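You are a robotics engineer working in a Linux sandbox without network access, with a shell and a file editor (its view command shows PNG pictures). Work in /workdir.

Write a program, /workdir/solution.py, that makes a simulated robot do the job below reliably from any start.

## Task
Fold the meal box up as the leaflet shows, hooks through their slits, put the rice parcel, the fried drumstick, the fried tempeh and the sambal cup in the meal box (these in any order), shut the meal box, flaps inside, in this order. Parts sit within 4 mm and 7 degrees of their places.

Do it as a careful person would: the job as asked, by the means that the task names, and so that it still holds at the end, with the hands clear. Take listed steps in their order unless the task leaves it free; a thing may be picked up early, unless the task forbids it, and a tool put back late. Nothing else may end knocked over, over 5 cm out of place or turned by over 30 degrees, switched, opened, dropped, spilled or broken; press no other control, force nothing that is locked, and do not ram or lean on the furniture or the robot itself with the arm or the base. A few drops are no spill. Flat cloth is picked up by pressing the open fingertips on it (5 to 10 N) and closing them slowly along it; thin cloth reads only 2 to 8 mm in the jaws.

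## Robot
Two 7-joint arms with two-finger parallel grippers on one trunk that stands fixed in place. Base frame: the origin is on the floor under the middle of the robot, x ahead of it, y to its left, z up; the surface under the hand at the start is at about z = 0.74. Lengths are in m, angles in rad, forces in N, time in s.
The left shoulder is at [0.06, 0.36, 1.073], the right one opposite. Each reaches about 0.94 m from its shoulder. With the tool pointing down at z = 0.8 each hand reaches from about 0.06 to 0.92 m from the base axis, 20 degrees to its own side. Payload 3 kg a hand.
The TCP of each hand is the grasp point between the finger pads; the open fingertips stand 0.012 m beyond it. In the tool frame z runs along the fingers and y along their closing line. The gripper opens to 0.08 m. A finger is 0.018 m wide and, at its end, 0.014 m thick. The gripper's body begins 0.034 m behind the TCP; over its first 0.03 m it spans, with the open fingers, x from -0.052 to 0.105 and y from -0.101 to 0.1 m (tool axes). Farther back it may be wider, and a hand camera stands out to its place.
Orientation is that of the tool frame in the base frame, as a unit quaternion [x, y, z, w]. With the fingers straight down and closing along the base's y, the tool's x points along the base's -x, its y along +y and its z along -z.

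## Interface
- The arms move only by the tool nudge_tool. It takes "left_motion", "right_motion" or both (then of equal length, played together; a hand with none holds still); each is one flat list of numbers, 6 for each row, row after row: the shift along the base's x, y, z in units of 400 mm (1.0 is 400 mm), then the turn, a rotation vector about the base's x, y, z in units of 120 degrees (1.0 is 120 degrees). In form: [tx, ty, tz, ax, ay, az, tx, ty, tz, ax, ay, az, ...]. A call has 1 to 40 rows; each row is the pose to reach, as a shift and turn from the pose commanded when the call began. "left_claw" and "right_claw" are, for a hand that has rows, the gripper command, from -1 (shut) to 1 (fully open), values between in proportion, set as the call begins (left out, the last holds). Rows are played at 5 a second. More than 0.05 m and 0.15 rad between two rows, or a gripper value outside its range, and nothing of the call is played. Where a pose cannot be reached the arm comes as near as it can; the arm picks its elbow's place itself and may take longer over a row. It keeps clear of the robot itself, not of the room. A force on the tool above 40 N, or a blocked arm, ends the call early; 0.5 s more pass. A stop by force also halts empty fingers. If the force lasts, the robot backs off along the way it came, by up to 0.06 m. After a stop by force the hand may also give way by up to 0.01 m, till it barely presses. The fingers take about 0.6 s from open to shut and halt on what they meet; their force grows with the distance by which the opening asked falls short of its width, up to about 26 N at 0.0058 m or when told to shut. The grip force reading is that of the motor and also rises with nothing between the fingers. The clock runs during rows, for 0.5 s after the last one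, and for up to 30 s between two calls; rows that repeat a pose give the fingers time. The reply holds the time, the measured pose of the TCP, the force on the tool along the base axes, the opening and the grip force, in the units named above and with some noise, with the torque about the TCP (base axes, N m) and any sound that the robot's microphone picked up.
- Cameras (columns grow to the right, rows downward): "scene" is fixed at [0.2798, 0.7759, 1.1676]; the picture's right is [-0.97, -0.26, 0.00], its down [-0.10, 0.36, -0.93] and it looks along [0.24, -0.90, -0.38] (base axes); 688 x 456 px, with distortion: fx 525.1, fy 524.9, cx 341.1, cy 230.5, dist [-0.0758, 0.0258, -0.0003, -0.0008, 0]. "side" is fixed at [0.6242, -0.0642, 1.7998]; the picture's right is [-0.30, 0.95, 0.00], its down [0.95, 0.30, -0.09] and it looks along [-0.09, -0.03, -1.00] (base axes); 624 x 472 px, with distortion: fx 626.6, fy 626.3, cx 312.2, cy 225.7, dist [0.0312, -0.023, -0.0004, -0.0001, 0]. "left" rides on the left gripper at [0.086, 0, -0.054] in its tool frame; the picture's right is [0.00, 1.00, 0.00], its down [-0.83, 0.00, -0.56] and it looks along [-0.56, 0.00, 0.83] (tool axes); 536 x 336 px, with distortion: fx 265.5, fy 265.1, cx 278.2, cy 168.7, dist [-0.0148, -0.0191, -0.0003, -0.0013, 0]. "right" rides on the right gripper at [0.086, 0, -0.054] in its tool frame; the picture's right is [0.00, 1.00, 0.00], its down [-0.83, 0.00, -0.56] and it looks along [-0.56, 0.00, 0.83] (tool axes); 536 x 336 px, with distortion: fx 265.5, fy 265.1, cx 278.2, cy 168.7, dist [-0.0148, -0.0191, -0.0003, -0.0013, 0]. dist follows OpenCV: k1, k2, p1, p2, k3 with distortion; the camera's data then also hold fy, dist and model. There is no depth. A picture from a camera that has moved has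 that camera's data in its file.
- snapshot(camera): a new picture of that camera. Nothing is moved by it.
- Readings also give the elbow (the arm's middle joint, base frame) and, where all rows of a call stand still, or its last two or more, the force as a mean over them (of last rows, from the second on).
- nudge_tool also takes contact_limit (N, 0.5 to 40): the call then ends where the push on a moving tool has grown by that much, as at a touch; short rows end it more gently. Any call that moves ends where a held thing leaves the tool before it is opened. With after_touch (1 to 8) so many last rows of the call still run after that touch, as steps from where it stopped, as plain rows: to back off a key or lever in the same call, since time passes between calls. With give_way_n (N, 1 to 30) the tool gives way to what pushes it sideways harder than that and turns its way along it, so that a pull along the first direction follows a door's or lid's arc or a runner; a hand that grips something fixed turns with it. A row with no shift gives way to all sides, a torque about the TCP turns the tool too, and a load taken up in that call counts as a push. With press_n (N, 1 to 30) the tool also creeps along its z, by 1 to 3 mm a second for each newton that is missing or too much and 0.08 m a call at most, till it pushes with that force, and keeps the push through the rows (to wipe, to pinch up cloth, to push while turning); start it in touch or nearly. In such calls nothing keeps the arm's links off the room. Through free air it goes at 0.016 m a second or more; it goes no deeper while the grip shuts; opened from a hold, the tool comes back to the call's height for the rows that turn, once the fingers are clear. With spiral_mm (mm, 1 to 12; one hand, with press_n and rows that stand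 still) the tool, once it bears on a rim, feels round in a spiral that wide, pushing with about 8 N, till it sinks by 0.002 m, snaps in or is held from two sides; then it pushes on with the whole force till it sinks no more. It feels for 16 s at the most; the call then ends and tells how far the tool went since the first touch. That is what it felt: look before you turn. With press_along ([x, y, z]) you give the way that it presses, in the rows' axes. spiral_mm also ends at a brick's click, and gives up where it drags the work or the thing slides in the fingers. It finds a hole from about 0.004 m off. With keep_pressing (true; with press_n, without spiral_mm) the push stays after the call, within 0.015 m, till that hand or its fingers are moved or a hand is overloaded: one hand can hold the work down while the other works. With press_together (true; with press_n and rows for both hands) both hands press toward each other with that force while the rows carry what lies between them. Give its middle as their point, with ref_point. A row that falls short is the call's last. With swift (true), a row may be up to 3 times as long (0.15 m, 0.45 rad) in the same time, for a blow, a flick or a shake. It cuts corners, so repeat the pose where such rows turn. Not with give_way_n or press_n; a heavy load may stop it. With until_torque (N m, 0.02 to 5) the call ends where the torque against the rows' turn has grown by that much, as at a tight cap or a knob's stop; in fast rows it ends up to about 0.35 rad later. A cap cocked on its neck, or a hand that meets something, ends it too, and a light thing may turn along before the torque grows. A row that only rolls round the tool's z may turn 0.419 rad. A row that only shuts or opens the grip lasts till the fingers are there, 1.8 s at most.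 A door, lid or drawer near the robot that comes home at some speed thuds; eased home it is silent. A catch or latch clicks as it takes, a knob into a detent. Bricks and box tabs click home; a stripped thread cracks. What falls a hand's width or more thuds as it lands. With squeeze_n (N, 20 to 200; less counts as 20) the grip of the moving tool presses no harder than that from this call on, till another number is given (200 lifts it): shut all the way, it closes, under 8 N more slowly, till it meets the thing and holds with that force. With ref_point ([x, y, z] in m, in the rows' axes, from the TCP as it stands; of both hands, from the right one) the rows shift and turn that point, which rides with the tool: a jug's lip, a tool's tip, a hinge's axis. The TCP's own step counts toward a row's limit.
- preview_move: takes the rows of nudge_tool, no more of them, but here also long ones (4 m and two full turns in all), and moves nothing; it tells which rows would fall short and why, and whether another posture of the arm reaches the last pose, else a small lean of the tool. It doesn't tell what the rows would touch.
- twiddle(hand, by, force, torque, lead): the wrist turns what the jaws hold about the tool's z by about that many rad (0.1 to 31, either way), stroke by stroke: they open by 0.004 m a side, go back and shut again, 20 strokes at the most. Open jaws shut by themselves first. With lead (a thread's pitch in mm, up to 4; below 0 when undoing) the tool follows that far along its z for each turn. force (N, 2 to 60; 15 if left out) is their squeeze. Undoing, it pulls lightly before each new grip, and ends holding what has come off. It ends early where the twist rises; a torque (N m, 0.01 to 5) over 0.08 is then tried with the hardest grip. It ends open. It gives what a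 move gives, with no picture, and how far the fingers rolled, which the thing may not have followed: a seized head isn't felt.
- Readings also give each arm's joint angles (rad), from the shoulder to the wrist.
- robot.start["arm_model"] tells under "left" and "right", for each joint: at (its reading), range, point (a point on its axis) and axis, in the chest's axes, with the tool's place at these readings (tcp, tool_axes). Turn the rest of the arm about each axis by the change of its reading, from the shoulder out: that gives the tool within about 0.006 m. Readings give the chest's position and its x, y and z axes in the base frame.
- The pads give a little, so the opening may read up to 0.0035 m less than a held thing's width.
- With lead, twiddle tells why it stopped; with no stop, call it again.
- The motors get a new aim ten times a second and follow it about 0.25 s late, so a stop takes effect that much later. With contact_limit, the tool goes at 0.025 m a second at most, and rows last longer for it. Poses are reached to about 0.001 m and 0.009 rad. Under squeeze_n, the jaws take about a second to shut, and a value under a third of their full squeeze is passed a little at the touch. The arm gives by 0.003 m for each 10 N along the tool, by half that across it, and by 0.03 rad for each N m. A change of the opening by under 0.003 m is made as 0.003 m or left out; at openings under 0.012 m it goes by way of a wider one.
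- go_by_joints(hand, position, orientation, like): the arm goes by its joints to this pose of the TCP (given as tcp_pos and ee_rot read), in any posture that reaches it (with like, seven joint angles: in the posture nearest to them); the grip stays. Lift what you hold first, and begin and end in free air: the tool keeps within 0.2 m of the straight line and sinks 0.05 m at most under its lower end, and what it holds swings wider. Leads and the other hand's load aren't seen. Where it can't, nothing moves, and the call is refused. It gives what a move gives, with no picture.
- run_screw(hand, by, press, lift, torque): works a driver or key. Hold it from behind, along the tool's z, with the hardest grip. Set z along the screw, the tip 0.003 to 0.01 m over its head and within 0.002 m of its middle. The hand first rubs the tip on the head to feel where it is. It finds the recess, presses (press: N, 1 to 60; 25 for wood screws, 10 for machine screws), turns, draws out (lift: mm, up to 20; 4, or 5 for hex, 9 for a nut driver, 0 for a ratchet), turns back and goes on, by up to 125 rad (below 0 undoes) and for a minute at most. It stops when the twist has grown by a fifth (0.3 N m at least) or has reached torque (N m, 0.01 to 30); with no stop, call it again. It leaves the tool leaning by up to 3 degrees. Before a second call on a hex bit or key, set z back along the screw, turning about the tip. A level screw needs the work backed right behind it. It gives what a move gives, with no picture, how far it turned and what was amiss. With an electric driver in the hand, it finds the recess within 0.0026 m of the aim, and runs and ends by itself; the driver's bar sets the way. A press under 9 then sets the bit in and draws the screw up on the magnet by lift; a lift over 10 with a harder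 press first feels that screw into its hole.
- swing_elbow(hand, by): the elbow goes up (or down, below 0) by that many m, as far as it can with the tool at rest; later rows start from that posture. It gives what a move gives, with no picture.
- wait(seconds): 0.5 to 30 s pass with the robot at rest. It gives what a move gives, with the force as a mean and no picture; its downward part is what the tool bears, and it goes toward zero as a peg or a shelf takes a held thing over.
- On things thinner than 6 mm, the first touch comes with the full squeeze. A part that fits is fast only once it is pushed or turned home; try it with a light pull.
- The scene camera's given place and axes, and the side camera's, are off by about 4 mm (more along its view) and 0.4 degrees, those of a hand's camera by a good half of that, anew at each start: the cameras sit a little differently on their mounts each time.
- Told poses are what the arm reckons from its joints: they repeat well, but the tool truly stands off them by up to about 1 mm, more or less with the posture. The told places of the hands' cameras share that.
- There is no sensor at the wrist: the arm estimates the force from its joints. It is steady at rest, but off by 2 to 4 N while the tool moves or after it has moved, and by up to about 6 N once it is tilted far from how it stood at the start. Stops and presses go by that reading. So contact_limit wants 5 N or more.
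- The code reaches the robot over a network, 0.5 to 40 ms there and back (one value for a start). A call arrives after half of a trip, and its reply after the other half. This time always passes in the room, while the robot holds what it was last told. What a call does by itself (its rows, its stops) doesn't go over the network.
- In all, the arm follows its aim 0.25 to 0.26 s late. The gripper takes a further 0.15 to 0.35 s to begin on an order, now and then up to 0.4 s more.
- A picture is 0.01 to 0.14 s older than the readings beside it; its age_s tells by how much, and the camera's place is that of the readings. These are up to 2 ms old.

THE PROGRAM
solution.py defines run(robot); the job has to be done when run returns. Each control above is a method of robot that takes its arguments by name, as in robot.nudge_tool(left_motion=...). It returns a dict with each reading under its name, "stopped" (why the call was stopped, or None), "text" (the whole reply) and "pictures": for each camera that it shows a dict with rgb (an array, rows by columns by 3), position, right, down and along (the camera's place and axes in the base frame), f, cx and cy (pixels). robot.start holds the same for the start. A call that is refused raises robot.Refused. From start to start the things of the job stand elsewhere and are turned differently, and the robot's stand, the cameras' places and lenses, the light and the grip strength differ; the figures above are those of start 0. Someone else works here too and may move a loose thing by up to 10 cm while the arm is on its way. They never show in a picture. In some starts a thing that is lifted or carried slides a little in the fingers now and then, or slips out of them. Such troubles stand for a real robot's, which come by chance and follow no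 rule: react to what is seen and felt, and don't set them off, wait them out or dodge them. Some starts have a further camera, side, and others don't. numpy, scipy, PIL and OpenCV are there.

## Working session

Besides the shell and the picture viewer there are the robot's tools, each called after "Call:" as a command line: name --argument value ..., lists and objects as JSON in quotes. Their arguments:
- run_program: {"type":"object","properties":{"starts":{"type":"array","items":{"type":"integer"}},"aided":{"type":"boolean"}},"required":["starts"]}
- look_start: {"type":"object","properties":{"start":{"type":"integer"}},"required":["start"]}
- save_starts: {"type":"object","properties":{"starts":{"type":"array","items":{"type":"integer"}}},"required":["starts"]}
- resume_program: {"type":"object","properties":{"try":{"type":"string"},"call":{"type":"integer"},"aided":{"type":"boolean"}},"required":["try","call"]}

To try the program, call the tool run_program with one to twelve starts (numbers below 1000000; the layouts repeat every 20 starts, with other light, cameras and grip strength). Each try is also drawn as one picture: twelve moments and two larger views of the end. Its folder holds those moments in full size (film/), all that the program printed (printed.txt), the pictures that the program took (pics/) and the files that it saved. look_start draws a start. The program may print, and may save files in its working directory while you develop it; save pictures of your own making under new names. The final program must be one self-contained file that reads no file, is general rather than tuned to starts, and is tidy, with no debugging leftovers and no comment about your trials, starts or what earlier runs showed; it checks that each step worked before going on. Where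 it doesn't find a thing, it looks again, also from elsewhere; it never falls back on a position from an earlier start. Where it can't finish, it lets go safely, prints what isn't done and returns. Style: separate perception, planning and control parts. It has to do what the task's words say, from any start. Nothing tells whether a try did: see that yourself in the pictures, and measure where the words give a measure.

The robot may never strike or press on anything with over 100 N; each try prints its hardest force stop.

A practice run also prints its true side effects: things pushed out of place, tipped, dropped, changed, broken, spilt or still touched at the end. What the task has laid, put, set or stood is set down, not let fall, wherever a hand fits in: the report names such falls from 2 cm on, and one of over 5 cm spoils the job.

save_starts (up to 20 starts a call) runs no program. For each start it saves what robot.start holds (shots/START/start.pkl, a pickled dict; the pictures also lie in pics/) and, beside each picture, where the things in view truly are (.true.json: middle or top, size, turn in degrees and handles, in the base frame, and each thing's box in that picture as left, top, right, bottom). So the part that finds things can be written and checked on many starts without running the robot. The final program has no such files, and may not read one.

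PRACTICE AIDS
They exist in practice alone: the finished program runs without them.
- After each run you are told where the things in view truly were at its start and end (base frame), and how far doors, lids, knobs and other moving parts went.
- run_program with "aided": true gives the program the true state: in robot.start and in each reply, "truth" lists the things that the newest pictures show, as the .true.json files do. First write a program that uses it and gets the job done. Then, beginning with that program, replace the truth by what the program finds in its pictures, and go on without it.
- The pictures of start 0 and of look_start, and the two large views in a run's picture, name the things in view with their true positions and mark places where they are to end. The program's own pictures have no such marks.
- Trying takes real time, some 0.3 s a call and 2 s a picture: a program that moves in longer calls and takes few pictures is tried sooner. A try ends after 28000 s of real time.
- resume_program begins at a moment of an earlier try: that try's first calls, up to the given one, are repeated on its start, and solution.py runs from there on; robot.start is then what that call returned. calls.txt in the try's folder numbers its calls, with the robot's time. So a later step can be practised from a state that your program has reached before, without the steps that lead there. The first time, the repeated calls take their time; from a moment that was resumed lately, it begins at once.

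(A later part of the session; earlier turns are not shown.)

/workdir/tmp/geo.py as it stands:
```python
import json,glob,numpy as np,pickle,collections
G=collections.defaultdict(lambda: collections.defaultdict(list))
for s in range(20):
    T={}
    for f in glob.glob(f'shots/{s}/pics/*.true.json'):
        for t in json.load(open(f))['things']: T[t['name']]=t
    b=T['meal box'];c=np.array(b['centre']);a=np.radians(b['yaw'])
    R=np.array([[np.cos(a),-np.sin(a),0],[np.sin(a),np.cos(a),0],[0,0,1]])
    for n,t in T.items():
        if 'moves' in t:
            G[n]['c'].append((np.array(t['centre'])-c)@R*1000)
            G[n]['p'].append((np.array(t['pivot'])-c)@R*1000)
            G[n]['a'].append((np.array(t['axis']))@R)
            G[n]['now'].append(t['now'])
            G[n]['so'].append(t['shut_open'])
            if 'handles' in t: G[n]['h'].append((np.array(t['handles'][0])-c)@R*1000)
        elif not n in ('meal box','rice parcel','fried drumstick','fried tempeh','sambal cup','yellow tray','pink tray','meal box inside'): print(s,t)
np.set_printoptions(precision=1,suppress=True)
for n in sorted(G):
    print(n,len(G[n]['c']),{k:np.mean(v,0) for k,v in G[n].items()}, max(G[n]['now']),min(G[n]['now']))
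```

```bash
cd /workdir && cat dev/geo.py dev/plan.py
```

```text
import re
from contextlib import suppress
from functools import cached_property, partial

import cv2
import numpy as np
from scipy import ndimage
from scipy.spatial.transform import Rotation

# ======================================================================================
# Geometry. Lengths are in mm and angles in degrees throughout.
# ======================================================================================

LEFT, RIGHT = 1, -1
HANDS = {LEFT: "left", RIGHT: "right"}
FAST = 220
TABLE = 740
TRAY_FLOOR = 4
TIP = 12


def vec(*values):
    return np.array(values, float)


def sin(angle):
    return np.sin(np.radians(angle))


def cos(angle):
    return np.cos(np.radians(angle))


def heading(v):
    return np.degrees(np.arctan2(v[1], v[0]))


def wrap(angle, period=360):
    return (angle + period / 2) % period - period / 2


def turn(axis, angle):
    return cv2.Rodrigues(np.radians(angle) * np.eye(3)["xyz".index(axis)])[0]


def steps(first, last, step):
    """Evenly spaced values from first to last, no more than step apart."""
    return np.linspace(first, last, int(np.ceil(abs(last - first) / step)) + 1)


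class Pose:
    """A rigid placement. As a waypoint it also holds the speed (mm/s) at which it is approached."""

    def __init__(self, p=(0, 0, 0), R=np.eye(3), speed=FAST):
        self.p, self.R, self.speed = np.array(p, float), R, speed

    def __matmul__(self, other):
        return Pose(self.apply(other.p), self.R @ other.R, other.speed)

    def apply(self, points):
        return np.asarray(points, float) @ self.R.T + self.p

    def inverse(self):
        return Pose(-self.p @ self.R, self.R.T)

    def shifted(self, x=0, y=0, z=0):
        return Pose(self.p + (x, y, z), self.R)

    def lifted_to(self, z):
        return self.shifted(z=max(0, z - self.p[2]))

    def at(self, speed):
        return Pose(self.p, self.R, speed)

    @property
    def yaw(self):
        return heading(self.R[:, 0])


def flat_pose(x, y, z, yaw):
    return Pose((x, y, z), turn("z", yaw))


# The box frame lies on the table under the middle of the floor, with y toward the lid and z up.
CARD = 1.5
FRONT, BACK = -1, 1
ENDS = {FRONT: "front", BACK: "back"}


class Panel:
    """A piece of the blank. Its crease frame has x across the panel, y along the crease and z inside."""

    def __init__(self, parent, hinge, outward, outline, slits=()):
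        self.parent = parent
        self.crease = flat_pose(*hinge, CARD / 2, outward)
        self.outline = np.array(outline, float)
        self.slits = [np.array(slit, float) for slit in slits]
        self.length = np.max((self.outline - hinge) @ self.crease.R[:2, 0])

    def fold(self, angle):
        """The motion that takes the panel from flat to folded, with its parent lying flat."""
        return self.crease @ Pose(R=turn("y", -angle)) @ self.crease.inverse()


def rectangle(x0, x1, y0, y1):
    return [(x0, y0), (x1, y0), (x1, y1), (x0, y1)]


def cut_blank():
    tab = vec((90.3, 62.6), (130.3, 62.6), (130.3, 93), (120.5, 105.6), (109.3, 112.6), (90.3, 113.6))
    hook = vec((130.3, 66.7), (135.5, 66.7), (141.5, 72), (141.5, 81), (135.5, 86.6), (130.3, 86.6))
    wing = vec((86, 119.3), (107.5, 138), (107.5, 209), (86, 226.7))
    tuck = [(82, 230.5), (79, 245), (64, 258.5), (-64, 258.5), (-79, 245), (-82, 230.5)]
    panels = {"floor": Panel(None, (0, 0), 0, rectangle(-88, 88, -58, 58))}
    for end in (FRONT, BACK):
        panels["wall", end] = Panel("floor", (0, 58 * end), 90 * end, rectangle(-90.3, 90.3, 58 * end, 116 * end))
    panels["lid"] = Panel(("wall", BACK), (0, 116), 90, rectangle(-86, 86, 116, 230.5))
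    panels["tuck"] = Panel("lid", (0, 230.5), 90, tuck)
    for side in HANDS:
        outward = 90 - 90 * side
        slits = [rectangle(96.6 * side, 118.8 * side, 12.5 * end, 19.5 * end) for end in (FRONT, BACK)]
        panels["side", side] = Panel("floor", (88 * side, 0), outward,
                                     rectangle(88 * side, 146 * side, -57.5, 57.5), slits)
        panels["wing", side] = Panel("lid", (86 * side, 0), outward, wing * (side, 1))
        for end in (FRONT, BACK):
            panels["tab", side, end] = Panel(("wall", end), (90.3 * side, 0), outward, tab * (side, end))
            panels["hook", side, end] = Panel(("tab", side, end), (130.3 * side, 0), outward, hook * (side, end))
    return panels


PANELS = cut_blank()


def panel_poses(angles):
    """For each panel, the motion from its place in the flat blank to its place at these fold angles."""
    poses = {"floor": Pose()}
    for name, panel in PANELS.items():
        if panel.parent:
            poses[name] = poses[panel.parent] @ panel.fold(angles.get(name, 0))
    return poses



def lump(y, z, half_sizes, squareness=2):
    """Points on a rounded body about (0, y, z)."""
    around, up = np.meshgrid(np.arange(0, 360, 15), np.arange(-75, 90, 15))
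    rays = np.stack([cos(up) * cos(around), cos(up) * sin(around), sin(up)], axis=-1).reshape(-1, 3)
    return rays / np.linalg.norm(rays, squareness, axis=1, keepdims=True) * half_sizes + (0, y, z)


class Food:
    """A food as convex parts. Its frame lies under its middle, with y along it; a turn by period leaves it alike."""

    def __init__(self, name, colour, period, *parts):
        self.name, self.colour, self.period, self.parts = name, colour, period, parts
        self.width, self.length, self.height = np.ptp(np.vstack(parts), axis=0)


# A colour is a range of hues and the least saturation.
YELLOW, PINK, RED, FRIED, WHITE = ((45, 75), 0.35), ((300, 355), 0.23), ((-9, 15), 0.35), ((12, 41), 0.35), None
RICE = Food("rice parcel", WHITE, 180, lump(0, 16, (27.5, 36.5, 14.5), 3.3))
DRUMSTICK = Food("fried drumstick", FRIED, 360, lump(-21, 15, (21, 31, 14.5)), lump(25, 9, (10.5, 26, 9), 2.5))
TEMPEH = Food("fried tempeh", FRIED, 180, lump(0, 9, (17, 25, 9), 10))
CUP = Food("sambal cup", RED, 15, vec(*[(radius * cos(a), radius * sin(a), z) for a in range(0, 360, 15)
                                        for radius, z in ((14, 0), (21.5, 24), (21.5, 26))]))
# ======================================================================================
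# Planning. With the lid toward the robot, the side x > 0 of the box is the left hand's,
# so a hand's number (+1 or -1) also names its side.
# ======================================================================================

FINGER_HALF_WIDTH = 9
POINTING_DOWN = np.diag([1.0, -1.0, -1.0])
VANTAGES = (350, 310), (370, 190), (480, 400)

# For each food, in the order of packing: how far along it the fingers grip, and about where they set it down.
# The two large ones are then pushed aside, along (first x, last x, y), as the fingers cannot grip next to a wall.
GRIPS = {RICE: -11, DRUMSTICK: -20, TEMPEH: -13, CUP: 0}
SPOTS = {RICE: (29, 4), DRUMSTICK: (-35, -21), TEMPEH: (-14, 4), CUP: (6, -32)}
SHOVES = {RICE: (-18, 8, 12), DRUMSTICK: (3, -24, -6)}


def hand_axes(azimuth, pitch=0):
    """Fingers down with the camera toward azimuth, then pitched so that the camera sinks."""
    return turn("z", azimuth) @ turn("y", pitch) @ POINTING_DOWN


def outward(hand):
    return 90 - 90 * hand


def from_shoulder(hand, point):
    return point[:2] - vec(60, 360 * hand)


def bearing(hand, point):
    return heading(from_shoulder(hand, point))


def wrist_turn(hand, pose):
    """Roughly how far the last joint is from the middle of its range, for a pose in the base frame."""
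    _, _, z, w = Rotation.from_matrix(pose.R @ POINTING_DOWN).as_quat()
    return wrap(2 * heading((w, z)) - 180 + 45 * hand - bearing(hand, pose.p))


def strain(hand, pose):
    """How near a pose in the base frame takes the arm to its limits, which lie at 1."""
    reach = np.linalg.norm(from_shoulder(hand, pose.p))
    return max(abs(wrist_turn(hand, pose)) / 155, reach / 790, -hand * pose.p[1] / 250)


def interpolate(hand, start, way):
    """Rows of allowed size through base-frame waypoints, turning the way round that the wrist can."""
    rows = []
    for goal in way:
        twist = wrist_turn(hand, goal) - wrist_turn(hand, start) + bearing(hand, goal.p) - bearing(hand, start.p)
        tilt = Rotation.from_matrix(turn("z", -twist) @ goal.R @ start.R.T).as_rotvec()
        swing = abs(np.radians(twist)) + np.linalg.norm(tilt)
        need = max(max(np.linalg.norm(goal.p - start.p), 50 * swing) / (goal.speed / 5), swing / 0.145)
        count = max(1, int(np.ceil(need - 1e-6)))
        for t in np.arange(1, count + 1) / count:
            axes = turn("z", twist * t) @ Rotation.from_rotvec(tilt * t).as_matrix() @ start.R
            rows.append(Pose(start.p + (goal.p - start.p) * t, axes))
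        start = goal
    return rows or [start]


def pushing(point, azimuth, lean=0, camera=-1):
    """The fingers' leading edge at point, pushing toward azimuth with their narrow faces.

    A positive lean puts the wrist ahead of the fingertips. The camera leads (+1) or trails (-1).
    """
    axes = hand_axes(azimuth + 90 - 90 * camera, camera * lean)
    return Pose(vec(*point) - axes @ (FINGER_HALF_WIDTH * camera, 0, TIP), axes)


def lookout(side, height=260, out=170):
    return Pose((out * side, 0, height), hand_axes(outward(side), 10))


def calibration_poses(hand):
    """Places from which one camera sees the blank from three sides, from near and from far."""
    return [Pose((x * hand, y, z), hand_axes(outward(hand) + swing * hand, pitch)) for x, y, z, swing, pitch in
            ((-20, 75, 200, 110, 0), (-20, -75, 200, -110, 0), (70, -80, 150, 0, 0), (170, 110, 200, 0, 10))]


def survey_pose(hand, vantage):
    """In the base frame: high over the table, looking across it."""
    x, y = vantage
    return Pose((x, y * hand, TABLE + 420), hand_axes(180))


def roomiest(table, outline, yaw, near):
    """The place close to near at which an outline, turned by yaw, keeps clear of the other things."""
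    xs, ys = np.meshgrid(table.edge + np.arange(70, 131, 5), np.arange(-250, 251, 5))
    places = np.column_stack([xs.ravel(), ys.ravel()])
    crowding = np.maximum(20 - table.room_at(places[:, None] + outline @ turn("z", yaw)[:2, :2].T), 0)
    cost = np.sum(crowding ** 2, axis=1) + np.sum((places - near) ** 2, axis=1) / 100
    return flat_pose(*places[cost.argmin()], TABLE, yaw)


def folding_place(table):
    """The lid hangs over the table's edge, and there is room for the fingers beside the walls."""
    outline = vec(*[(x, y) for x in steps(-180, 180, 40) for y in steps(-130, 110, 20)])
    return roomiest(table, outline, 90, (table.edge + np.clip(520 - table.edge, 115, 130), 0))


def packing_place(table, frame):
    """The lid is away from the robot, with room for a hand between it and the leaflet."""
    return flat_pose(table.edge + 100, frame.p[1], TABLE, -90)


def holding_pose(hand, y):
    """The open fingers pressed on the floor of the blank."""
    return Pose((55 * hand, y, TIP - 7), hand_axes(outward(hand), 4))


def plan_slide(table, box, goal):
    """A hand, where it is to press on the blank, and the places through which it can so take it toward goal."""
    frame = box.frame
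    swing, path = wrap(goal.yaw - frame.yaw), [frame]
    if abs(swing) > 16:
        for by in steps(0, swing, 8)[:-1]:
            path.append(roomiest(table, RIM[::6, 1:3], frame.yaw + by, (0.8 * path[-1].p + 0.2 * goal.p)[:2]))
    path = (path + [goal])[:15]

    def merit(choice):
        hand, press = choice
        strains = []
        for pose in (place @ press for place in path):
            x, camera_x = pose.p[0], pose.apply((107, 0, 0))[0]
            if strain(hand, pose) > 1 or x < table.edge + 60 or camera_x > max(table.edge + 350, x + 50):
                break
            strains.append(strain(hand, pose))
        return len(strains) - max(strains, default=0)

    # Pressed on a side wall the blank follows a turn well; pressed on its floor, it does little more than shift.
    choices = [(hand, Pose((102 * side, 0, TIP - 7), hand_axes(azimuth)))
               for hand in HANDS for side in HANDS for azimuth in (0, 180) if box.angles["side", side] < 8]
    best = max(choices or [(hand, holding_pose(hand, 56)) for hand in HANDS], key=merit)
    return *best, path[:int(np.ceil(merit(best)))]


class Crease:
    """Finger poses for folding a panel whose parent lies flat, at one place along its crease."""

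    def __init__(self, name, place, lean=0, camera=-1):
        panel = PANELS[name]
        self.frame, self.length, self.lean, self.camera = panel.crease, panel.length, lean, camera
        self.along = place * np.sum(panel.crease.R[:, 1])

    def edge(self, out, up, lean=None):
        """The leading edge so far out from the crease and so far above the table."""
        lean = self.lean if lean is None else lean
        return self.frame @ pushing((out, self.along, up - CARD / 2), 180, lean, self.camera)

    def on_face(self, radius, angle, rise=0, lean=None):
        """The leading edge on the outer face of the panel folded to angle."""
        half = CARD / 2
        return self.edge(radius * cos(angle) + half * sin(angle),
                         radius * sin(angle) - half * cos(angle) + half + rise, lean)

    def sweep(self, last):
        """The way of a finger that gets under a loosened panel and raises it to the last angle."""
        arc = [self.edge(self.length * cos(a) + 1, max(self.length * sin(a) - 11, 3)) for a in steps(14, last, 11)]
        return [pose.at(100) for pose in [self.edge(self.length + 5, 3)] + arc]


def corner_pose(side, angle, slack, deeper=0):
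    """One open finger behind the front wall and the other on its tab, folded to angle."""
    gap, radius, height = 60, 27, 34
    along, normal = vec(side * cos(angle), sin(angle)), vec(side * sin(angle), -cos(angle))
    on_tab = vec(side * 90.3, -58) + radius * along + (CARD / 2 - deeper) * normal
    wall_y = -58 - CARD / 2 - slack
    on_wall = vec(on_tab[0] - side * np.sqrt(gap ** 2 - (on_tab[1] - wall_y) ** 2), wall_y)
    return pushing((*(on_tab + on_wall) / 2, height), heading(on_tab - on_wall) + 90 * side, -10, 1)


def tipping_pose(hand, angle):
    """The grip on a side wall with the box rolled about the crease of its back wall."""
    axes = hand_axes(90, -45)
    return PANELS["wall", BACK].fold(-angle) @ Pose(vec(87.5 * hand, -4, 46) - axes @ (0, 0, TIP), axes)


def tipped_tab_pose(hand, deeper):
    """One of the open fingers on a back tab while the box lies on its back wall."""
    return pushing((hand * (91 - deeper), 35, 30), outward(-hand), -22)


def upright_tab_pose(hand, end, deeper):
    """One of the fingers, 20 mm open, on a tab of the upright box, with the hand clear of the wing."""
    return pushing((hand * (91 - deeper), 19 * end, 42), outward(-hand), -31)


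def food_grip(food):
    """The hand in the food's frame, with the fingertips high enough to clear a tray's rim."""
    return Pose((0, GRIPS[food], 11 + TIP), hand_axes(-90))


def plan_grip(hand, food, pose):
    """Of the ways to grip a food that lies at pose, the easiest on the wrist; skewed where none is in its range."""
    grips = [pose @ flat_pose(0, 0, 0, yaw) @ food_grip(food) for yaw in range(0, 360, food.period)]
    grip = min(grips, key=lambda each: abs(wrist_turn(hand, each) - 30 * hand))
    wrist = wrist_turn(hand, grip)
    return Pose(grip.p, turn("z", np.clip(wrist, -155, 155) - wrist) @ grip.R)


def footprint(food, pose):
    return [cv2.convexHull(np.float32(pose.apply(part)[:, :2]))[:, 0] for part in food.parts]


def plan_spot(food, held, packed):
    """The hand's pose for setting down a food, held at this pose in the tool frame, clear of the packed ones."""
    free = np.zeros((200, 200), np.uint8)
    free[43:158, 13:188] = 1
    hooks = [rectangle(79 * side, 88 * side, 13 * end, 19 * end) for side in HANDS for end in (FRONT, BACK)]
    for outline in hooks + [part for other, pose in packed.items() for part in footprint(other, pose)]:
        cv2.fillConvexPoly(free, np.round(vec(*outline) + 100).astype(np.int32), 0)
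    room = ndimage.distance_transform_edt(free) - ndimage.distance_transform_edt(1 - free)
    jaw = food.width / 2 + 2.5
    low = np.vstack([held.apply(np.insert(part, 2, 0, axis=1)) for part in footprint(food, Pose())]
                    + [block((-9, 0, 9), (-jaw - 15, -jaw, jaw, jaw + 15), (0,))])
    knuckles = block((-10.5, 10.5), (-jaw - 26, jaw + 26), (0,))
    body = block((-20,), (-100, 100), (0,)) + block((-52.5,), (-16, 16), (0,))

    def merit(pose):
        gaps = read_at(room, pose.apply(low)[:, :2] + 100)
        jam = max(np.max(np.abs(pose.apply(knuckles)[:, :2]) - (86, 56)), pose.apply(body)[:, 1].max() - 57, 0)
        astray = np.linalg.norm(pose.p[:2] - SPOTS[food]) + abs(wrap((pose @ held).yaw)) / 3
        return min(gaps.min(), 5) - 10 * jam - 0.1 * astray

    return max((Pose((*vec(*SPOTS[food]) + (x, y), 14 + TIP), hand_axes(swing - 90))
                for x in steps(-12, 12, 1.5) for y in steps(-9, 9, 1.5) for swing in steps(-25, 25, 5)), key=merit)


def lid_point(angle, x, along, inward):
    """A point given from the lid's crease, with the lid so far forward of upright."""
    return vec(x, 59 - along * sin(angle) - inward * cos(angle), 58.75 + along * cos(angle) - inward * sin(angle))


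def tuck_grip_pose(side, lid, tuck):
    """The jaws on the tuck flap, just above its crease."""
    grip = Pose((20 * side, 0, TIP + 5), hand_axes(outward(side)))
    return Pose(lid_point(lid, 0, 114.5, 0), turn("x", lid + tuck)) @ grip


def backing_pose(side, clear):
    """A corner of the shut fingers behind the middle of the back wall."""
    return pushing((25 * side, 60 + clear, 46), -90, -32)


def lid_push_pose(side, lid, along, x=0):
    """The shut fingers on the outside of the lid."""
    return Pose(lid_point(lid, x, along, -CARD / 2) + (0, 14, TIP), hand_axes(outward(side)))


def wing_pose(side, lid, overlap, depth, slant, twist=0):
    """The front one of the fingers, 24 mm apart, on a wing, so far inside the lid's edge and under it.

    At a slant of 50 degrees to the lid the other finger lies on the lid; a twist takes it farther in.
    """
    corner = Pose(lid_point(lid, (86.75 - overlap) * side, 84, depth), turn("x", lid - slant))
    axes = hand_axes(outward(side), 27) @ turn("z", -twist * side)
    return corner @ Pose(axes @ (FINGER_HALF_WIDTH, -12 * side, -TIP), axes)


def tucking_pose(side, lid, y, z):
    """The fingers 74 mm apart, the front one's inner edge at (y, z) and the rear one on the lid."""
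    gap = 74
    under_lid = (vec(0, y, z) - lid_point(lid, 0, 0, -CARD / 2)) @ (0, -cos(lid), -sin(lid))
    roll = turn("x", lid - 90 + np.degrees(np.arcsin(under_lid / gap)))
    return Pose((26 * side, y, z), roll) @ pushing((0, gap / 2, 0), outward(side), 8, 1)
```

```bash
cd /workdir && cat dev/see.py dev/ctl.py
```

```text
# ======================================================================================
# Perception
# ======================================================================================

MAP_CELL = 2
MAP_X, MAP_Y = np.arange(200, 1000, MAP_CELL), np.arange(-800, 800, MAP_CELL)
LIGHT, NAVY, ORANGE, BACKGROUND = range(4)
DIRECTIONS = 8


def block(xs, ys, heights):
    """The corners of a block in the tool frame, with its heights taken from the fingertips."""
    return [(x, y, TIP - height) for x in xs for y in ys for height in heights]


def hand_blocks(gap, whole):
    """Convex pieces that cover the fingers, or the whole hand."""
    fingers = [block((-11, 11), (s * gap / 2 - 2 * s, s * (gap / 2 + 16)), (-1,))
               + block((-12, 12), (s * gap / 2 - 2 * s, s * (gap / 2 + 30)), (36, 46)) for s in (1, -1)]
    body = [block((-32, 32), (-103, 103), (45, 115)), block((-55, 110), (-18, 18), (56, 100)),
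            block((-60, 60), (-60, 60), (110, 270))]
    return fingers + body if whole else fingers


class View:
    """A hand camera's picture, freed of distortion, and which of its pixels the robot leaves clear."""

    def __init__(self, hand, picture, mounts, robot_parts):
        self.hand, self.mounts = hand, mounts
        axes = np.column_stack([picture[axis] for axis in ("right", "down", "along")])
        self.told = Pose(1000 * np.array(picture["position"]), Rotation.from_matrix(axes).as_matrix())
        self.lens = vec((picture["f"], 0, picture["cx"]), (0, picture.get("fy", picture["f"]), picture["cy"]),
                        (0, 0, 1))
        rgb = np.asarray(picture["rgb"], np.float32)
        maps = cv2.initUndistortRectifyMap(self.lens, vec(*picture.get("dist", [0] * 5)), None, self.lens,
                                           rgb.shape[1::-1], cv2.CV_32F)
        self.rgb = cv2.GaussianBlur(cv2.remap(rgb, *maps, cv2.INTER_LINEAR), (0, 0), 0.6)
        clear = cv2.remap(np.ones(rgb.shape[:2], np.uint8), *maps, cv2.INTER_NEAREST)
        for part in robot_parts:
            clear[self.silhouette([part]) > 0] = 0
        self.clear = cv2.erode(clear, np.ones((7, 7)), borderValue=0)

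    @property
    def pose(self):
        return self.told @ self.mounts[self.hand]

    def project(self, points):
        seen = self.pose.inverse().apply(points) @ self.lens.T
        return seen[..., :2] / np.maximum(seen[..., 2:], 5)

    def rays(self, pixels):
        return np.insert(pixels, 2, 1, axis=-1) @ np.linalg.inv(self.lens).T @ self.pose.R.T

    def on_level(self, pixels, z):
        rays = self.rays(pixels)
        return self.pose.p + rays * (z - self.pose.p[2]) / np.minimum(rays[..., 2:], -1e-3)

    def silhouette(self, convex_parts):
        image = np.zeros(self.rgb.shape[:2], np.uint8)
        for part in convex_parts:
            hull = cv2.convexHull(np.round(16 * self.project(part)).astype(np.int32))
            cv2.fillConvexPoly(image, hull, 1, shift=4)
        return image

    def as_map(self, image, level=TABLE):
        """An image of this view laid out on the table, with rows along MAP_X and columns along MAP_Y."""
        cells = np.column_stack([(0, MAP_CELL, 0), (MAP_CELL, 0, 0), vec(MAP_X[0], MAP_Y[0], level) - self.pose.p])
        to_picture = self.lens @ self.pose.R.T @ cells
        laid = cv2.warpPerspective(image, to_picture, (len(MAP_Y), len(MAP_X)),
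                                   flags=cv2.INTER_LINEAR | cv2.WARP_INVERSE_MAP)
        rows, columns = np.ogrid[:len(MAP_X), :len(MAP_Y)]
        laid[to_picture[2, 0] * columns + to_picture[2, 1] * rows + to_picture[2, 2] < 5] = 0
        return laid

    @cached_property
    def edge_maps(self):
        """For each direction, how much each cell of the table's map speaks for an edge near it, or against."""
        plan = cv2.GaussianBlur(self.as_map(self.rgb), (0, 0), 1)
        slope_x, slope_y = np.gradient(plan, axis=(0, 1))
        usual = np.sqrt(cv2.blur(np.sum(slope_x ** 2 + slope_y ** 2, axis=2), (11, 11)) + 2)
        clear, maps = self.as_map(self.clear), []
        for angle in np.arange(DIRECTIONS) * 180 / DIRECTIONS:
            across = np.linalg.norm(slope_x * float(cos(angle)) + slope_y * float(sin(angle)), axis=2)
            along = np.linalg.norm(slope_y * float(cos(angle)) - slope_x * float(sin(angle)), axis=2)
            sharp = cv2.dilate(np.clip((across - along) / (0.5 + usual), 0, 1), np.ones((3, 3)))
            maps.append(np.pad((cv2.blur(sharp, (3, 3)) - 0.25) * clear, 1))
        return maps

    @cached_property
    def colours(self):
        """Hue, saturation and value, with the grey of the table and the robot taken as neutral."""
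        smooth = cv2.GaussianBlur(self.rgb, (0, 0), 0.8)
        grey = (smooth.min(axis=2) > 0.7 * smooth.max(axis=2)) & (smooth.min(axis=2) > 40)
        cast = np.median(smooth[grey] / smooth[grey].mean(axis=1, keepdims=True), axis=0) if grey.any() else 1
        return cv2.split(cv2.cvtColor(smooth / cast / 255, cv2.COLOR_RGB2HSV))

    def coloured(self, hues, saturation):
        hue, strength, value = self.colours
        return ((hue - hues[0]) % 360 < hues[1] - hues[0]) & (strength > saturation) & (value > 0.08) & (self.clear > 0)


def read_at(image, pixels):
    flat = np.clip(pixels, -9, 9999).astype(np.float32).reshape(len(pixels), -1, 2)
    return cv2.remap(image, flat, None, cv2.INTER_LINEAR).reshape(pixels.shape[:-1] + image.shape[2:])


def trace_blank():
    """Points round all panels and slits, as rows of panel number, x, y and outward direction; and a chart of
    the flat blank that tells the panel at each square millimetre."""
    points, chart = [], np.full((600, 600), len(PANELS), np.uint8)
    for number, panel in enumerate(PANELS.values()):
        for loop, sense in [(panel.outline, 1)] + [(slit, -1) for slit in panel.slits]:
            cv2.fillPoly(chart, [np.round(loop[:, ::-1] + 300).astype(np.int32)], number if sense > 0 else len(PANELS))
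            for a, b in zip(loop, np.roll(loop, -1, axis=0)):
                length = np.linalg.norm(b - a)
                normal = vec(b[1] - a[1], a[0] - b[0]) / length
                normal *= sense * np.sign(normal @ (a - loop.mean(axis=0)))
                count = int(length // 3.5)
                points += [(number, *(a + (b - a) * (k + 0.5) / count), *normal) for k in range(count)]
    return np.array(points), chart


RIM, CHART = trace_blank()


class Box:
    """Where the box is believed to be, and how far each crease is believed to be folded."""

    def __init__(self, frame, angles):
        self.frame, self.angles = frame, angles

    def moved(self, x=0, y=0, yaw=0):
        return Box(flat_pose(self.frame.p[0] + x, self.frame.p[1] + y, TABLE, self.frame.yaw + yaw), self.angles)

    def folded(self, angles):
        return Box(self.frame, {**self.angles, **angles})

    @cached_property
    def placements(self):
        poses = [self.frame @ pose for pose in panel_poses(self.angles).values()]
        return np.array([pose.R for pose in poses]), np.array([pose.p for pose in poses])

    def place(self, panels, flat_points):
        turns, shifts = self.placements
        return np.einsum("nij,nj->ni", turns[panels], flat_points) + shifts[panels]

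    def seen_from(self, point):
        """A point in each panel's own frame."""
        turns, shifts = self.placements
        return np.einsum("pi,pij->pj", point - shifts, turns)

    def first_hit(self, origin, rays):
        """The number of the panel that each ray meets first; one past the last panel for none."""
        eyes, rays = self.seen_from(origin)[:, None], rays @ self.placements[0]
        reach = (CARD / 2 - eyes[..., 2]) / (rays[..., 2] + 1e-9)
        cells = np.clip(np.round(eyes + reach[..., None] * rays) + 300, 0, 599).astype(int)
        hit = (CHART[cells[..., 0], cells[..., 1]] == np.arange(len(PANELS))[:, None]) & (reach > 0)
        return np.where(hit.any(axis=0), np.where(hit, reach, np.inf).argmin(axis=0), len(PANELS))


class Edges:
    """The points of the box's edges at which a view should show a change of colour."""

    def __init__(self, view, box, whole=False):
        panel = RIM[:, 0].astype(int)
        eyes = box.seen_from(view.pose.p)
        outside = [ORANGE if name == "lid" else NAVY for name in PANELS]
        colour = np.append(np.where(eyes[:, 2] > CARD / 2, LIGHT, outside), BACKGROUND)
        cut_shows = np.sum((eyes[panel, :2] - RIM[:, 1:3]) * RIM[:, 3:], axis=1) > 0
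        flat = np.column_stack([RIM[:, 1:3], CARD * ((colour[panel] == LIGHT) | (colour[panel] == NAVY) & cut_shows)])
        out = np.insert(RIM[:, 3:], 2, 0, axis=1)
        point = box.place(panel, flat)
        pixel = view.project(point)
        along = view.project(box.place(panel, flat + np.cross(out, (0, 0, 1)))) - pixel
        size = np.linalg.norm(along, axis=1) + 1e-9
        along /= size[:, None]
        normal = along[:, ::-1] * (1, -1)
        normal *= np.sign(np.sum(normal * (view.project(box.place(panel, flat + out)) - pixel), axis=1))[:, None]
        within, beyond = (box.first_hit(view.pose.p, view.rays(pixel + k * normal)) for k in (-2, 2))
        keep = (within == panel) & (colour[beyond] != colour[panel])
        if not whole:
            keep &= read_at(view.clear, pixel) > 0
        self.view, self.panel, self.flat, self.point = view, panel[keep], flat[keep], point[keep]
        self.pixel, self.along, self.normal = pixel[keep], along[keep], normal[keep]
        self.weight = np.minimum(size[keep], 1)
        self.brightens = ((colour[panel] == NAVY) * 1.0 - (colour[beyond] == NAVY))[keep]

    def contrast(self, offsets):
        """How strongly the colour changes so many pixels out from each point; 1 is a faint edge."""
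        if not len(self.pixel):
            return np.zeros((0, len(offsets)))
        centres = (self.pixel[:, None, None] + offsets[:, None, None] * self.normal[:, None, None]
                   + vec(-1.5, 0, 1.5)[:, None] * self.along[:, None, None])
        inner, outer = (read_at(self.view.rgb, centres + k * self.normal[:, None, None]).mean(axis=2) for k in (-1, 1))
        return np.where(self.brightens[:, None] == 0, np.linalg.norm(outer - inner, axis=2) / 10,
                        np.maximum(self.brightens[:, None] * (outer - inner)[..., 0], 0) / 14)

    def support(self):
        """From -1 to 1 for each point, as the picture belies or bears out an edge there."""
        strength = self.contrast(vec(-0.7, 0, 0.7)).max(axis=1) ** 2
        return self.weight * (strength - 1) / (strength + 1)

    def match(self, reach):
        """How far out from each point the picture's edge lies, and how much that can be trusted."""
        offsets = np.arange(-reach - 1, reach + 1.1, 0.5)
        contrast = ndimage.gaussian_filter1d(self.contrast(offsets), 1, axis=1)
        before, at, after = contrast[:, :-2], contrast[:, 1:-1], contrast[:, 2:]
        merit = at * (at > before) * (at >= after) / (1 + (offsets[1:-1] / reach) ** 2)
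        best = np.arange(len(merit)), merit.argmax(axis=1)
        fine = 0.25 * (after - before)[best] / np.maximum((2 * at - before - after)[best], 1e-6)
        trust = self.weight * (merit[best] > 0) * at[best] ** 2 / (at[best] ** 2 + 2)
        return offsets[1:-1][best[1]] + np.clip(fine, -0.5, 0.5), trust

    def shift(self, box, mount=Pose()):
        """How far the points move outward in the picture for another state of the box or the camera's mount."""
        camera = self.view.pose
        points = (camera @ (camera @ mount).inverse()).apply(box.place(self.panel, self.flat))
        return np.sum((self.view.project(points) - self.pixel) * self.normal, axis=1)


def support(views, box):
    return sum(Edges(view, box).support().sum() for view in views)


def agreement(views, box):
    """From -1 to 1, how well the views bear out this state of the box."""
    return support(views, box) / (20 + sum(Edges(view, box).weight.sum() for view in views))


def search_box(views, box, reach, swing):
    """The best rough place for the box, within reach and swing of where it is believed to be."""
    shifts, found = steps(-reach, reach, 4), []
    for yaw in steps(-swing, swing, 3):
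        votes = np.zeros((len(shifts), len(shifts)))
        for view in views:
            edges = Edges(view, box.moved(yaw=yaw), whole=True)
            spots = view.on_level(edges.pixel, TABLE)
            runs = view.on_level(edges.pixel + edges.along, TABLE) - spots
            directions = np.round((heading(runs.T) + 90) * DIRECTIONS / 180).astype(int) % DIRECTIONS
            gains = (view.pose.p[2] - TABLE) / np.maximum(view.pose.p[2] - edges.point[:, 2], 1)
            for spot, direction, gain in list(zip(spots, directions, gains))[::3]:
                if gain < 1.6:
                    rows, columns = (np.clip((spot[k] + gain * shifts - axis[0]) / MAP_CELL + 1.5, 0, len(axis) + 1)
                                     .astype(int) for k, axis in enumerate((MAP_X, MAP_Y)))
                    votes += view.edge_maps[direction][rows][:, columns]
        row, column = np.unravel_index(votes.argmax(), votes.shape)
        found.append((votes.max(), shifts[row], shifts[column], yaw))
    return box.moved(*max(found)[1:])


def scan_crease(views, box, name, low, high):
    """The box with the one crease at the angle that the views bear out best; in doubt, the believed one."""
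    def merit(angle):
        return support(views, box.folded({name: angle})) - min(abs(angle - box.angles[name]) / 15, 1)
    return box.folded({name: max([box.angles[name], *steps(low, high, 140 / PANELS[name].length)], key=merit)})


def small_motion(values):
    return Pose(values[:3], Rotation.from_rotvec(np.radians(values[3:])).as_matrix())


def fit_box(views, box, creases=(), mounts=None):
    """Fit the box's place and the named creases to the edges in the views; with mounts, correct these too."""
    count = 3 + len(creases)
    hands = list(mounts or ())
    doubt = vec(10, 10, 5, *[4] * len(creases), *[2, 2, 3, 0.2, 0.2, 0.2] * len(hands))
    total = np.zeros(len(doubt))

    def changed(step):
        turned = {name: box.angles[name] + by for name, by in zip(creases, step[3:])}
        return box.moved(*step[:3]).folded(turned), dict(zip(hands, map(small_motion, step[count:].reshape(-1, 6))))

    for reach in (5, 3, 2, 1.5):
        edges = [Edges(view, box) for view in views]
        offset, trust = np.hstack([each.match(reach) for each in edges])
        slopes = np.column_stack([np.hstack([each.shift(trial, moves.get(each.view.hand, Pose())) for each in edges])
                                  for trial, moves in map(changed, 0.01 * np.eye(len(doubt)))]) / 0.01
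        step = np.zeros(len(doubt))
        for _ in range(8):
            weighted = slopes.T * trust / (1 + ((offset - slopes @ step) / (0.4 * reach)) ** 2)
            step = np.linalg.solve(weighted @ slopes + np.diag(doubt ** -2), weighted @ offset - total / doubt ** 2)
        total += step
        box, moves = changed(step)
        for hand, move in moves.items():
            mounts[hand] = mounts[hand] @ move
    return box


def locate_box(views, box, doubts, reach=130, swing=36):
    """The state of the box that the views bear out, or None. Doubts gives ranges for creases that may have moved."""
    def refined(guess):
        for name, (low, high) in doubts.items():
            guess = scan_crease(views, guess, name, low, high)
        return fit_box(views, guess, list({"lid": None, **doubts}))

    found = [refined(fit_box(views, box))]
    if agreement(views, found[0]) < 0.55:
        found.append(refined(fit_box(views, search_box(views, box, reach, swing))))
    best = max(found, key=lambda each: support(views, each))
    return best if agreement(views, best) > 0.2 else None


class Table:
    """The table's front edge, and the room on it that the trays and the leaflet leave."""

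    FREE_DEPTH = 315

    def __init__(self, views):
        self.edge = self.find_edge(views)
        taken = sum(view.as_map(np.uint8(view.coloured(*colour))) for view in views for colour in (YELLOW, PINK)) > 0
        taken = ndimage.binary_opening(taken, iterations=2)
        taken[MAP_X > (self.edge or 0) + self.FREE_DEPTH] = True
        self.room = MAP_CELL * (ndimage.distance_transform_edt(~taken) - ndimage.distance_transform_edt(taken))

    @staticmethod
    def find_edge(views):
        """Of the lines that run right across in front of the robot, the farthest; the others are on the floor."""
        lines, seen = 0, 0
        for view in views:
            plan = cv2.GaussianBlur(view.as_map(np.log(view.rgb + 10)), (0, 0), sigmaX=4, sigmaY=0.7)
            slope = np.linalg.norm(np.gradient(plan, axis=0), axis=2)
            usual = cv2.blur(slope, (1, 15))
            clear = (view.as_map(view.clear) > 0) & (np.abs(MAP_Y) < 450)
            lines = lines | ndimage.maximum_filter1d((slope > 1.7 * usual + 0.004) & clear, 3, axis=0)
            seen = seen | clear
        share = lines.sum(axis=1) / np.maximum(seen.sum(axis=1), 200) * (MAP_X < 600)
        rows = np.flatnonzero((share > 0.55) & (share == ndimage.maximum_filter1d(share, 9)))
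        trace_edge(share)  #DEV
        return MAP_X[rows[-1]] if len(rows) else None

    def room_at(self, points):
        return read_at(self.room, (points[..., ::-1] - (MAP_Y[0], MAP_X[0])) / MAP_CELL)


def correlation(inner, outer, squares, share):
    """How well a likeness image tells a shape, which takes up a share of an area, from the rest of the area."""
    mean = share * inner + (1 - share) * outer
    return (inner - outer) * np.sqrt(share * (1 - share) / (np.maximum(squares - mean ** 2, 0) + 0.001))


class FoodFinder:
    """Finds a food in a view by its silhouette."""

    def __init__(self, view, food):
        self.view, self.food = view, food
        if food.colour:
            self.likeness = ndimage.binary_fill_holes(view.coloured(*food.colour)).astype(np.float32)
        else:
            self.likeness = 0.4 * np.log(view.colours[2] + 0.05) - (view.coloured(*PINK) | view.coloured(*RED))
        self.trays = view.coloured(*YELLOW) | view.coloured(*PINK)

    def surround(self, pose):
        """The food's silhouette, and a band round it."""
        shape = self.view.silhouette([pose.apply(part) for part in self.food.parts])
        margin = max(2, round(5 * self.view.lens[0, 0] / np.linalg.norm(pose.p - self.view.pose.p)))
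        grown = cv2.dilate(shape, cv2.getStructuringElement(cv2.MORPH_ELLIPSE, (2 * margin + 1,) * 2))
        return shape & self.view.clear, (grown - shape) & self.view.clear

    def merit(self, pose):
        shape, band = self.surround(pose)
        inner, outer = cv2.countNonZero(shape), cv2.countNonZero(band)
        if min(inner, outer) < 60:
            return 0
        mean, spread = cv2.meanStdDev(self.likeness, mask=shape | band)
        return correlation(cv2.mean(self.likeness, shape)[0], cv2.mean(self.likeness, band)[0],
                           (mean ** 2 + spread ** 2).item(), inner / (inner + outer))

    def refine(self, pose):
        merit = self.merit(pose)
        moves = np.vstack([np.eye(3), -np.eye(3)]) * (1, 1, 1.5 * (self.food is not CUP))
        for size in (4, 4, 2, 2, 2, 1, 1, 1, 0.5, 0.5):
            for x, y, yaw in size * moves:
                trial = pose @ flat_pose(x, y, 0, yaw)
                merit, pose = max((merit, pose), (self.merit(trial), trial), key=lambda each: each[0])
        return pose

    def candidates(self, allowed):
        """The likeliest rough poses on the allowed cells of the map."""
        level = TABLE + TRAY_FLOOR + self.food.height / 2
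        plan = self.view.as_map(self.likeness, level)
        allowed = allowed & (cv2.erode(self.view.as_map(self.view.clear, level), np.ones((19, 19))) > 0)
        yaws, merits = np.arange(0, self.food.period, 15), []
        for yaw in yaws:
            shape = np.zeros((61, 61), np.float32)
            for part in self.food.parts:
                cells = (part @ turn("z", yaw).T)[:, 1::-1] / MAP_CELL + 30.5
                cv2.fillConvexPoly(shape, cv2.convexHull(cells.astype(np.int32)), 1)
            whole = cv2.dilate(shape, cv2.getStructuringElement(cv2.MORPH_ELLIPSE, (9, 9)))
            means = [cv2.filter2D(image, -1, kernel / kernel.sum())
                     for image, kernel in ((plan, shape), (plan, whole - shape), (plan ** 2, whole))]
            merits.append(correlation(*means, shape.sum() / whole.sum()) * allowed)
        best, turned = np.max(merits, axis=0), yaws[np.argmax(merits, axis=0)]
        peaks = np.argwhere((best == ndimage.maximum_filter(best, 15)) & (best > 0.3))
        return [flat_pose(MAP_X[row], MAP_Y[column], TABLE + TRAY_FLOOR, turned[row, column])
                for row, column in sorted(peaks, key=lambda cell: -best[tuple(cell)])[:4]]

    def on_tray(self, pose):
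        return cv2.mean(np.uint8(self.trays), self.surround(pose)[1])[0] > 0.25

    def find(self, allowed):
        """The poses, on a tray or on the table, at which the food may be, each with a rating."""
        poses = [pose if self.on_tray(pose) else self.refine(pose.shifted(z=-TRAY_FLOOR))
                 for pose in map(self.refine, self.candidates(allowed))]
        trace_food(self, poses)  #DEV
        return {pose: self.merit(pose) + 0.2 * self.on_tray(pose) for pose in poses if self.merit(pose) > 0.55}


def best_rated(ratings):
    return max(ratings, key=ratings.get, default=None)


def cells_near(point, reach):
    return np.hypot(MAP_X[:, None] - point[0], MAP_Y - point[1]) < reach
# ======================================================================================
# Control
# ======================================================================================

class Setback(Exception):
    """A move was cut short, or a check showed that a step has not worked."""


class Arms:
    """Plays waypoints, given in a movable work frame, on both arms."""

    def __init__(self, robot):
        self.robot = robot
        self.frame = Pose((0, 0, TABLE))
        self.reading = robot.wait(seconds=0.5)
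        self.commanded = {hand: self.measured(hand) for hand in HANDS}
        self.clicks = 0
        self.still = True

    def read(self, hand, what):
        return np.array(self.reading[f"{HANDS[hand]}_{what}"], float)

    def measured(self, hand):
        return Pose(1000 * self.read(hand, "tcp_pos"), Rotation.from_quat(self.read(hand, "ee_rot")).as_matrix())

    def pose(self, hand):
        return self.frame.inverse() @ self.measured(hand)

    def aim(self, hand):
        return (self.frame.inverse() @ self.commanded[hand]).at(FAST)

    def gap(self, hand):
        return 1000 * float(self.read(hand, "finger_gap"))

    def wait(self, seconds):
        self.reading = self.robot.wait(seconds=float(np.clip(seconds, 0.5, 30)))
        self.still = True

    def go(self, hand, *way, gap=None, **options):
        self.move({hand: way}, {} if gap is None else {hand: gap}, **options)

    def pinch(self, hand):
        """Shut the fingers on a piece of card."""
        self.go(hand, gap=0)
        st(self, f'pinched {self.gap(hand):.2f}', hand)  #DEV

    def move(self, ways, gaps=None, carrying=False, **options):
        """Move the hands together along their waypoints, with their openings set at the outset."""
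        paths = {hand: interpolate(hand, self.commanded[hand], [self.frame @ pose for pose in way])
                 for hand, way in ways.items()}
        count = max(map(len, paths.values()))
        paths = {hand: path + path[-1:] * (count - len(path)) for hand, path in paths.items()}
        standing, done = dict(self.commanded), 0
        while done < count:
            stop = self.play({hand: path[done:done + 40] for hand, path in paths.items()}, gaps or {}, options)
            if not stop:
                done += 40
            elif "left the tool" not in stop and "contact_limit" in options:
                return
            elif "left the tool" in stop and not carrying:
                # Two open fingers on the card count as holding it, so that letting go of it stops the move.
                done += int(re.search(r"row (\d+)", stop)[1]) - 1
                paths = {hand: paths.get(hand, [standing[hand]] * count) for hand in HANDS}
            else:
                raise Setback(f"a move was {stop}")

    def play(self, paths, gaps, options):
        """One call of the robot; returns why it was stopped, if it was."""
        call = dict(options)
        for hand, path in paths.items():
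            origin, rows = self.commanded[hand], []
            for pose in path:
                rows += list((pose.p - origin.p) / 400)
                rows += list(Rotation.from_matrix(pose.R @ origin.R.T).as_rotvec() / np.radians(120))
            call[f"{HANDS[hand]}_motion"] = [float(value) for value in rows]
            if hand in gaps:
                call[f"{HANDS[hand]}_claw"] = float(np.clip(gaps[hand] / 40 - 1, -1, 1))
        try:
            self.reading = self.robot.nudge_tool(**call)
        except self.robot.Refused as refusal:
            raise Setback(f"a move was refused: {refusal}")
        self.still = False
        self.clicks += self.reading["text"].count("click")
        trace_text(self)  #DEV
        if self.reading["stopped"]:
            self.commanded = {hand: self.measured(hand) for hand in HANDS}
            return self.reading["stopped"]
        self.commanded.update({hand: path[-1] for hand, path in paths.items()})
        short = [hand for hand in paths if f"{HANDS[hand]} hand out of reach" in self.reading["text"]]
        if short:
            log('SHORT', [(h, self.aim(h).p, self.pose(h).p, self.reading[HANDS[h] + '_joint angles']) for h in short])  #DEV
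            self.commanded.update({hand: self.measured(hand) for hand in short})
            raise Setback("an arm fell short of its pose")

    def settle(self, hand):
        """In free air: bring the elbow back over the arm, where it keeps clear of the other arm."""
        pose = self.commanded[hand]
        reach = -hand * np.radians(bearing(hand, pose.p))
        joints = self.read(hand, "joint angles")
        if abs(joints[0] - reach) > 0.7:
            like = [reach - 0.2, joints[1], 0.2, joints[3], 0, joints[5], joints[6]]
            try:
                self.reading = self.robot.go_by_joints(
                    hand=HANDS[hand], position=(pose.p / 1000).tolist(),
                    orientation=Rotation.from_matrix(pose.R).as_quat().tolist(), like=[float(q) for q in like])
            except self.robot.Refused:
                log('gbj refused')  #DEV
                pass
            st(self, f'settled {np.round(joints,2).tolist()} -> {self.reading[HANDS[hand] + "_joint angles"]}', hand, -hand)  #DEV
        if np.linalg.norm(self.measured(hand).p - pose.p) > 1.5:
            self.commanded[hand] = self.measured(hand)
```

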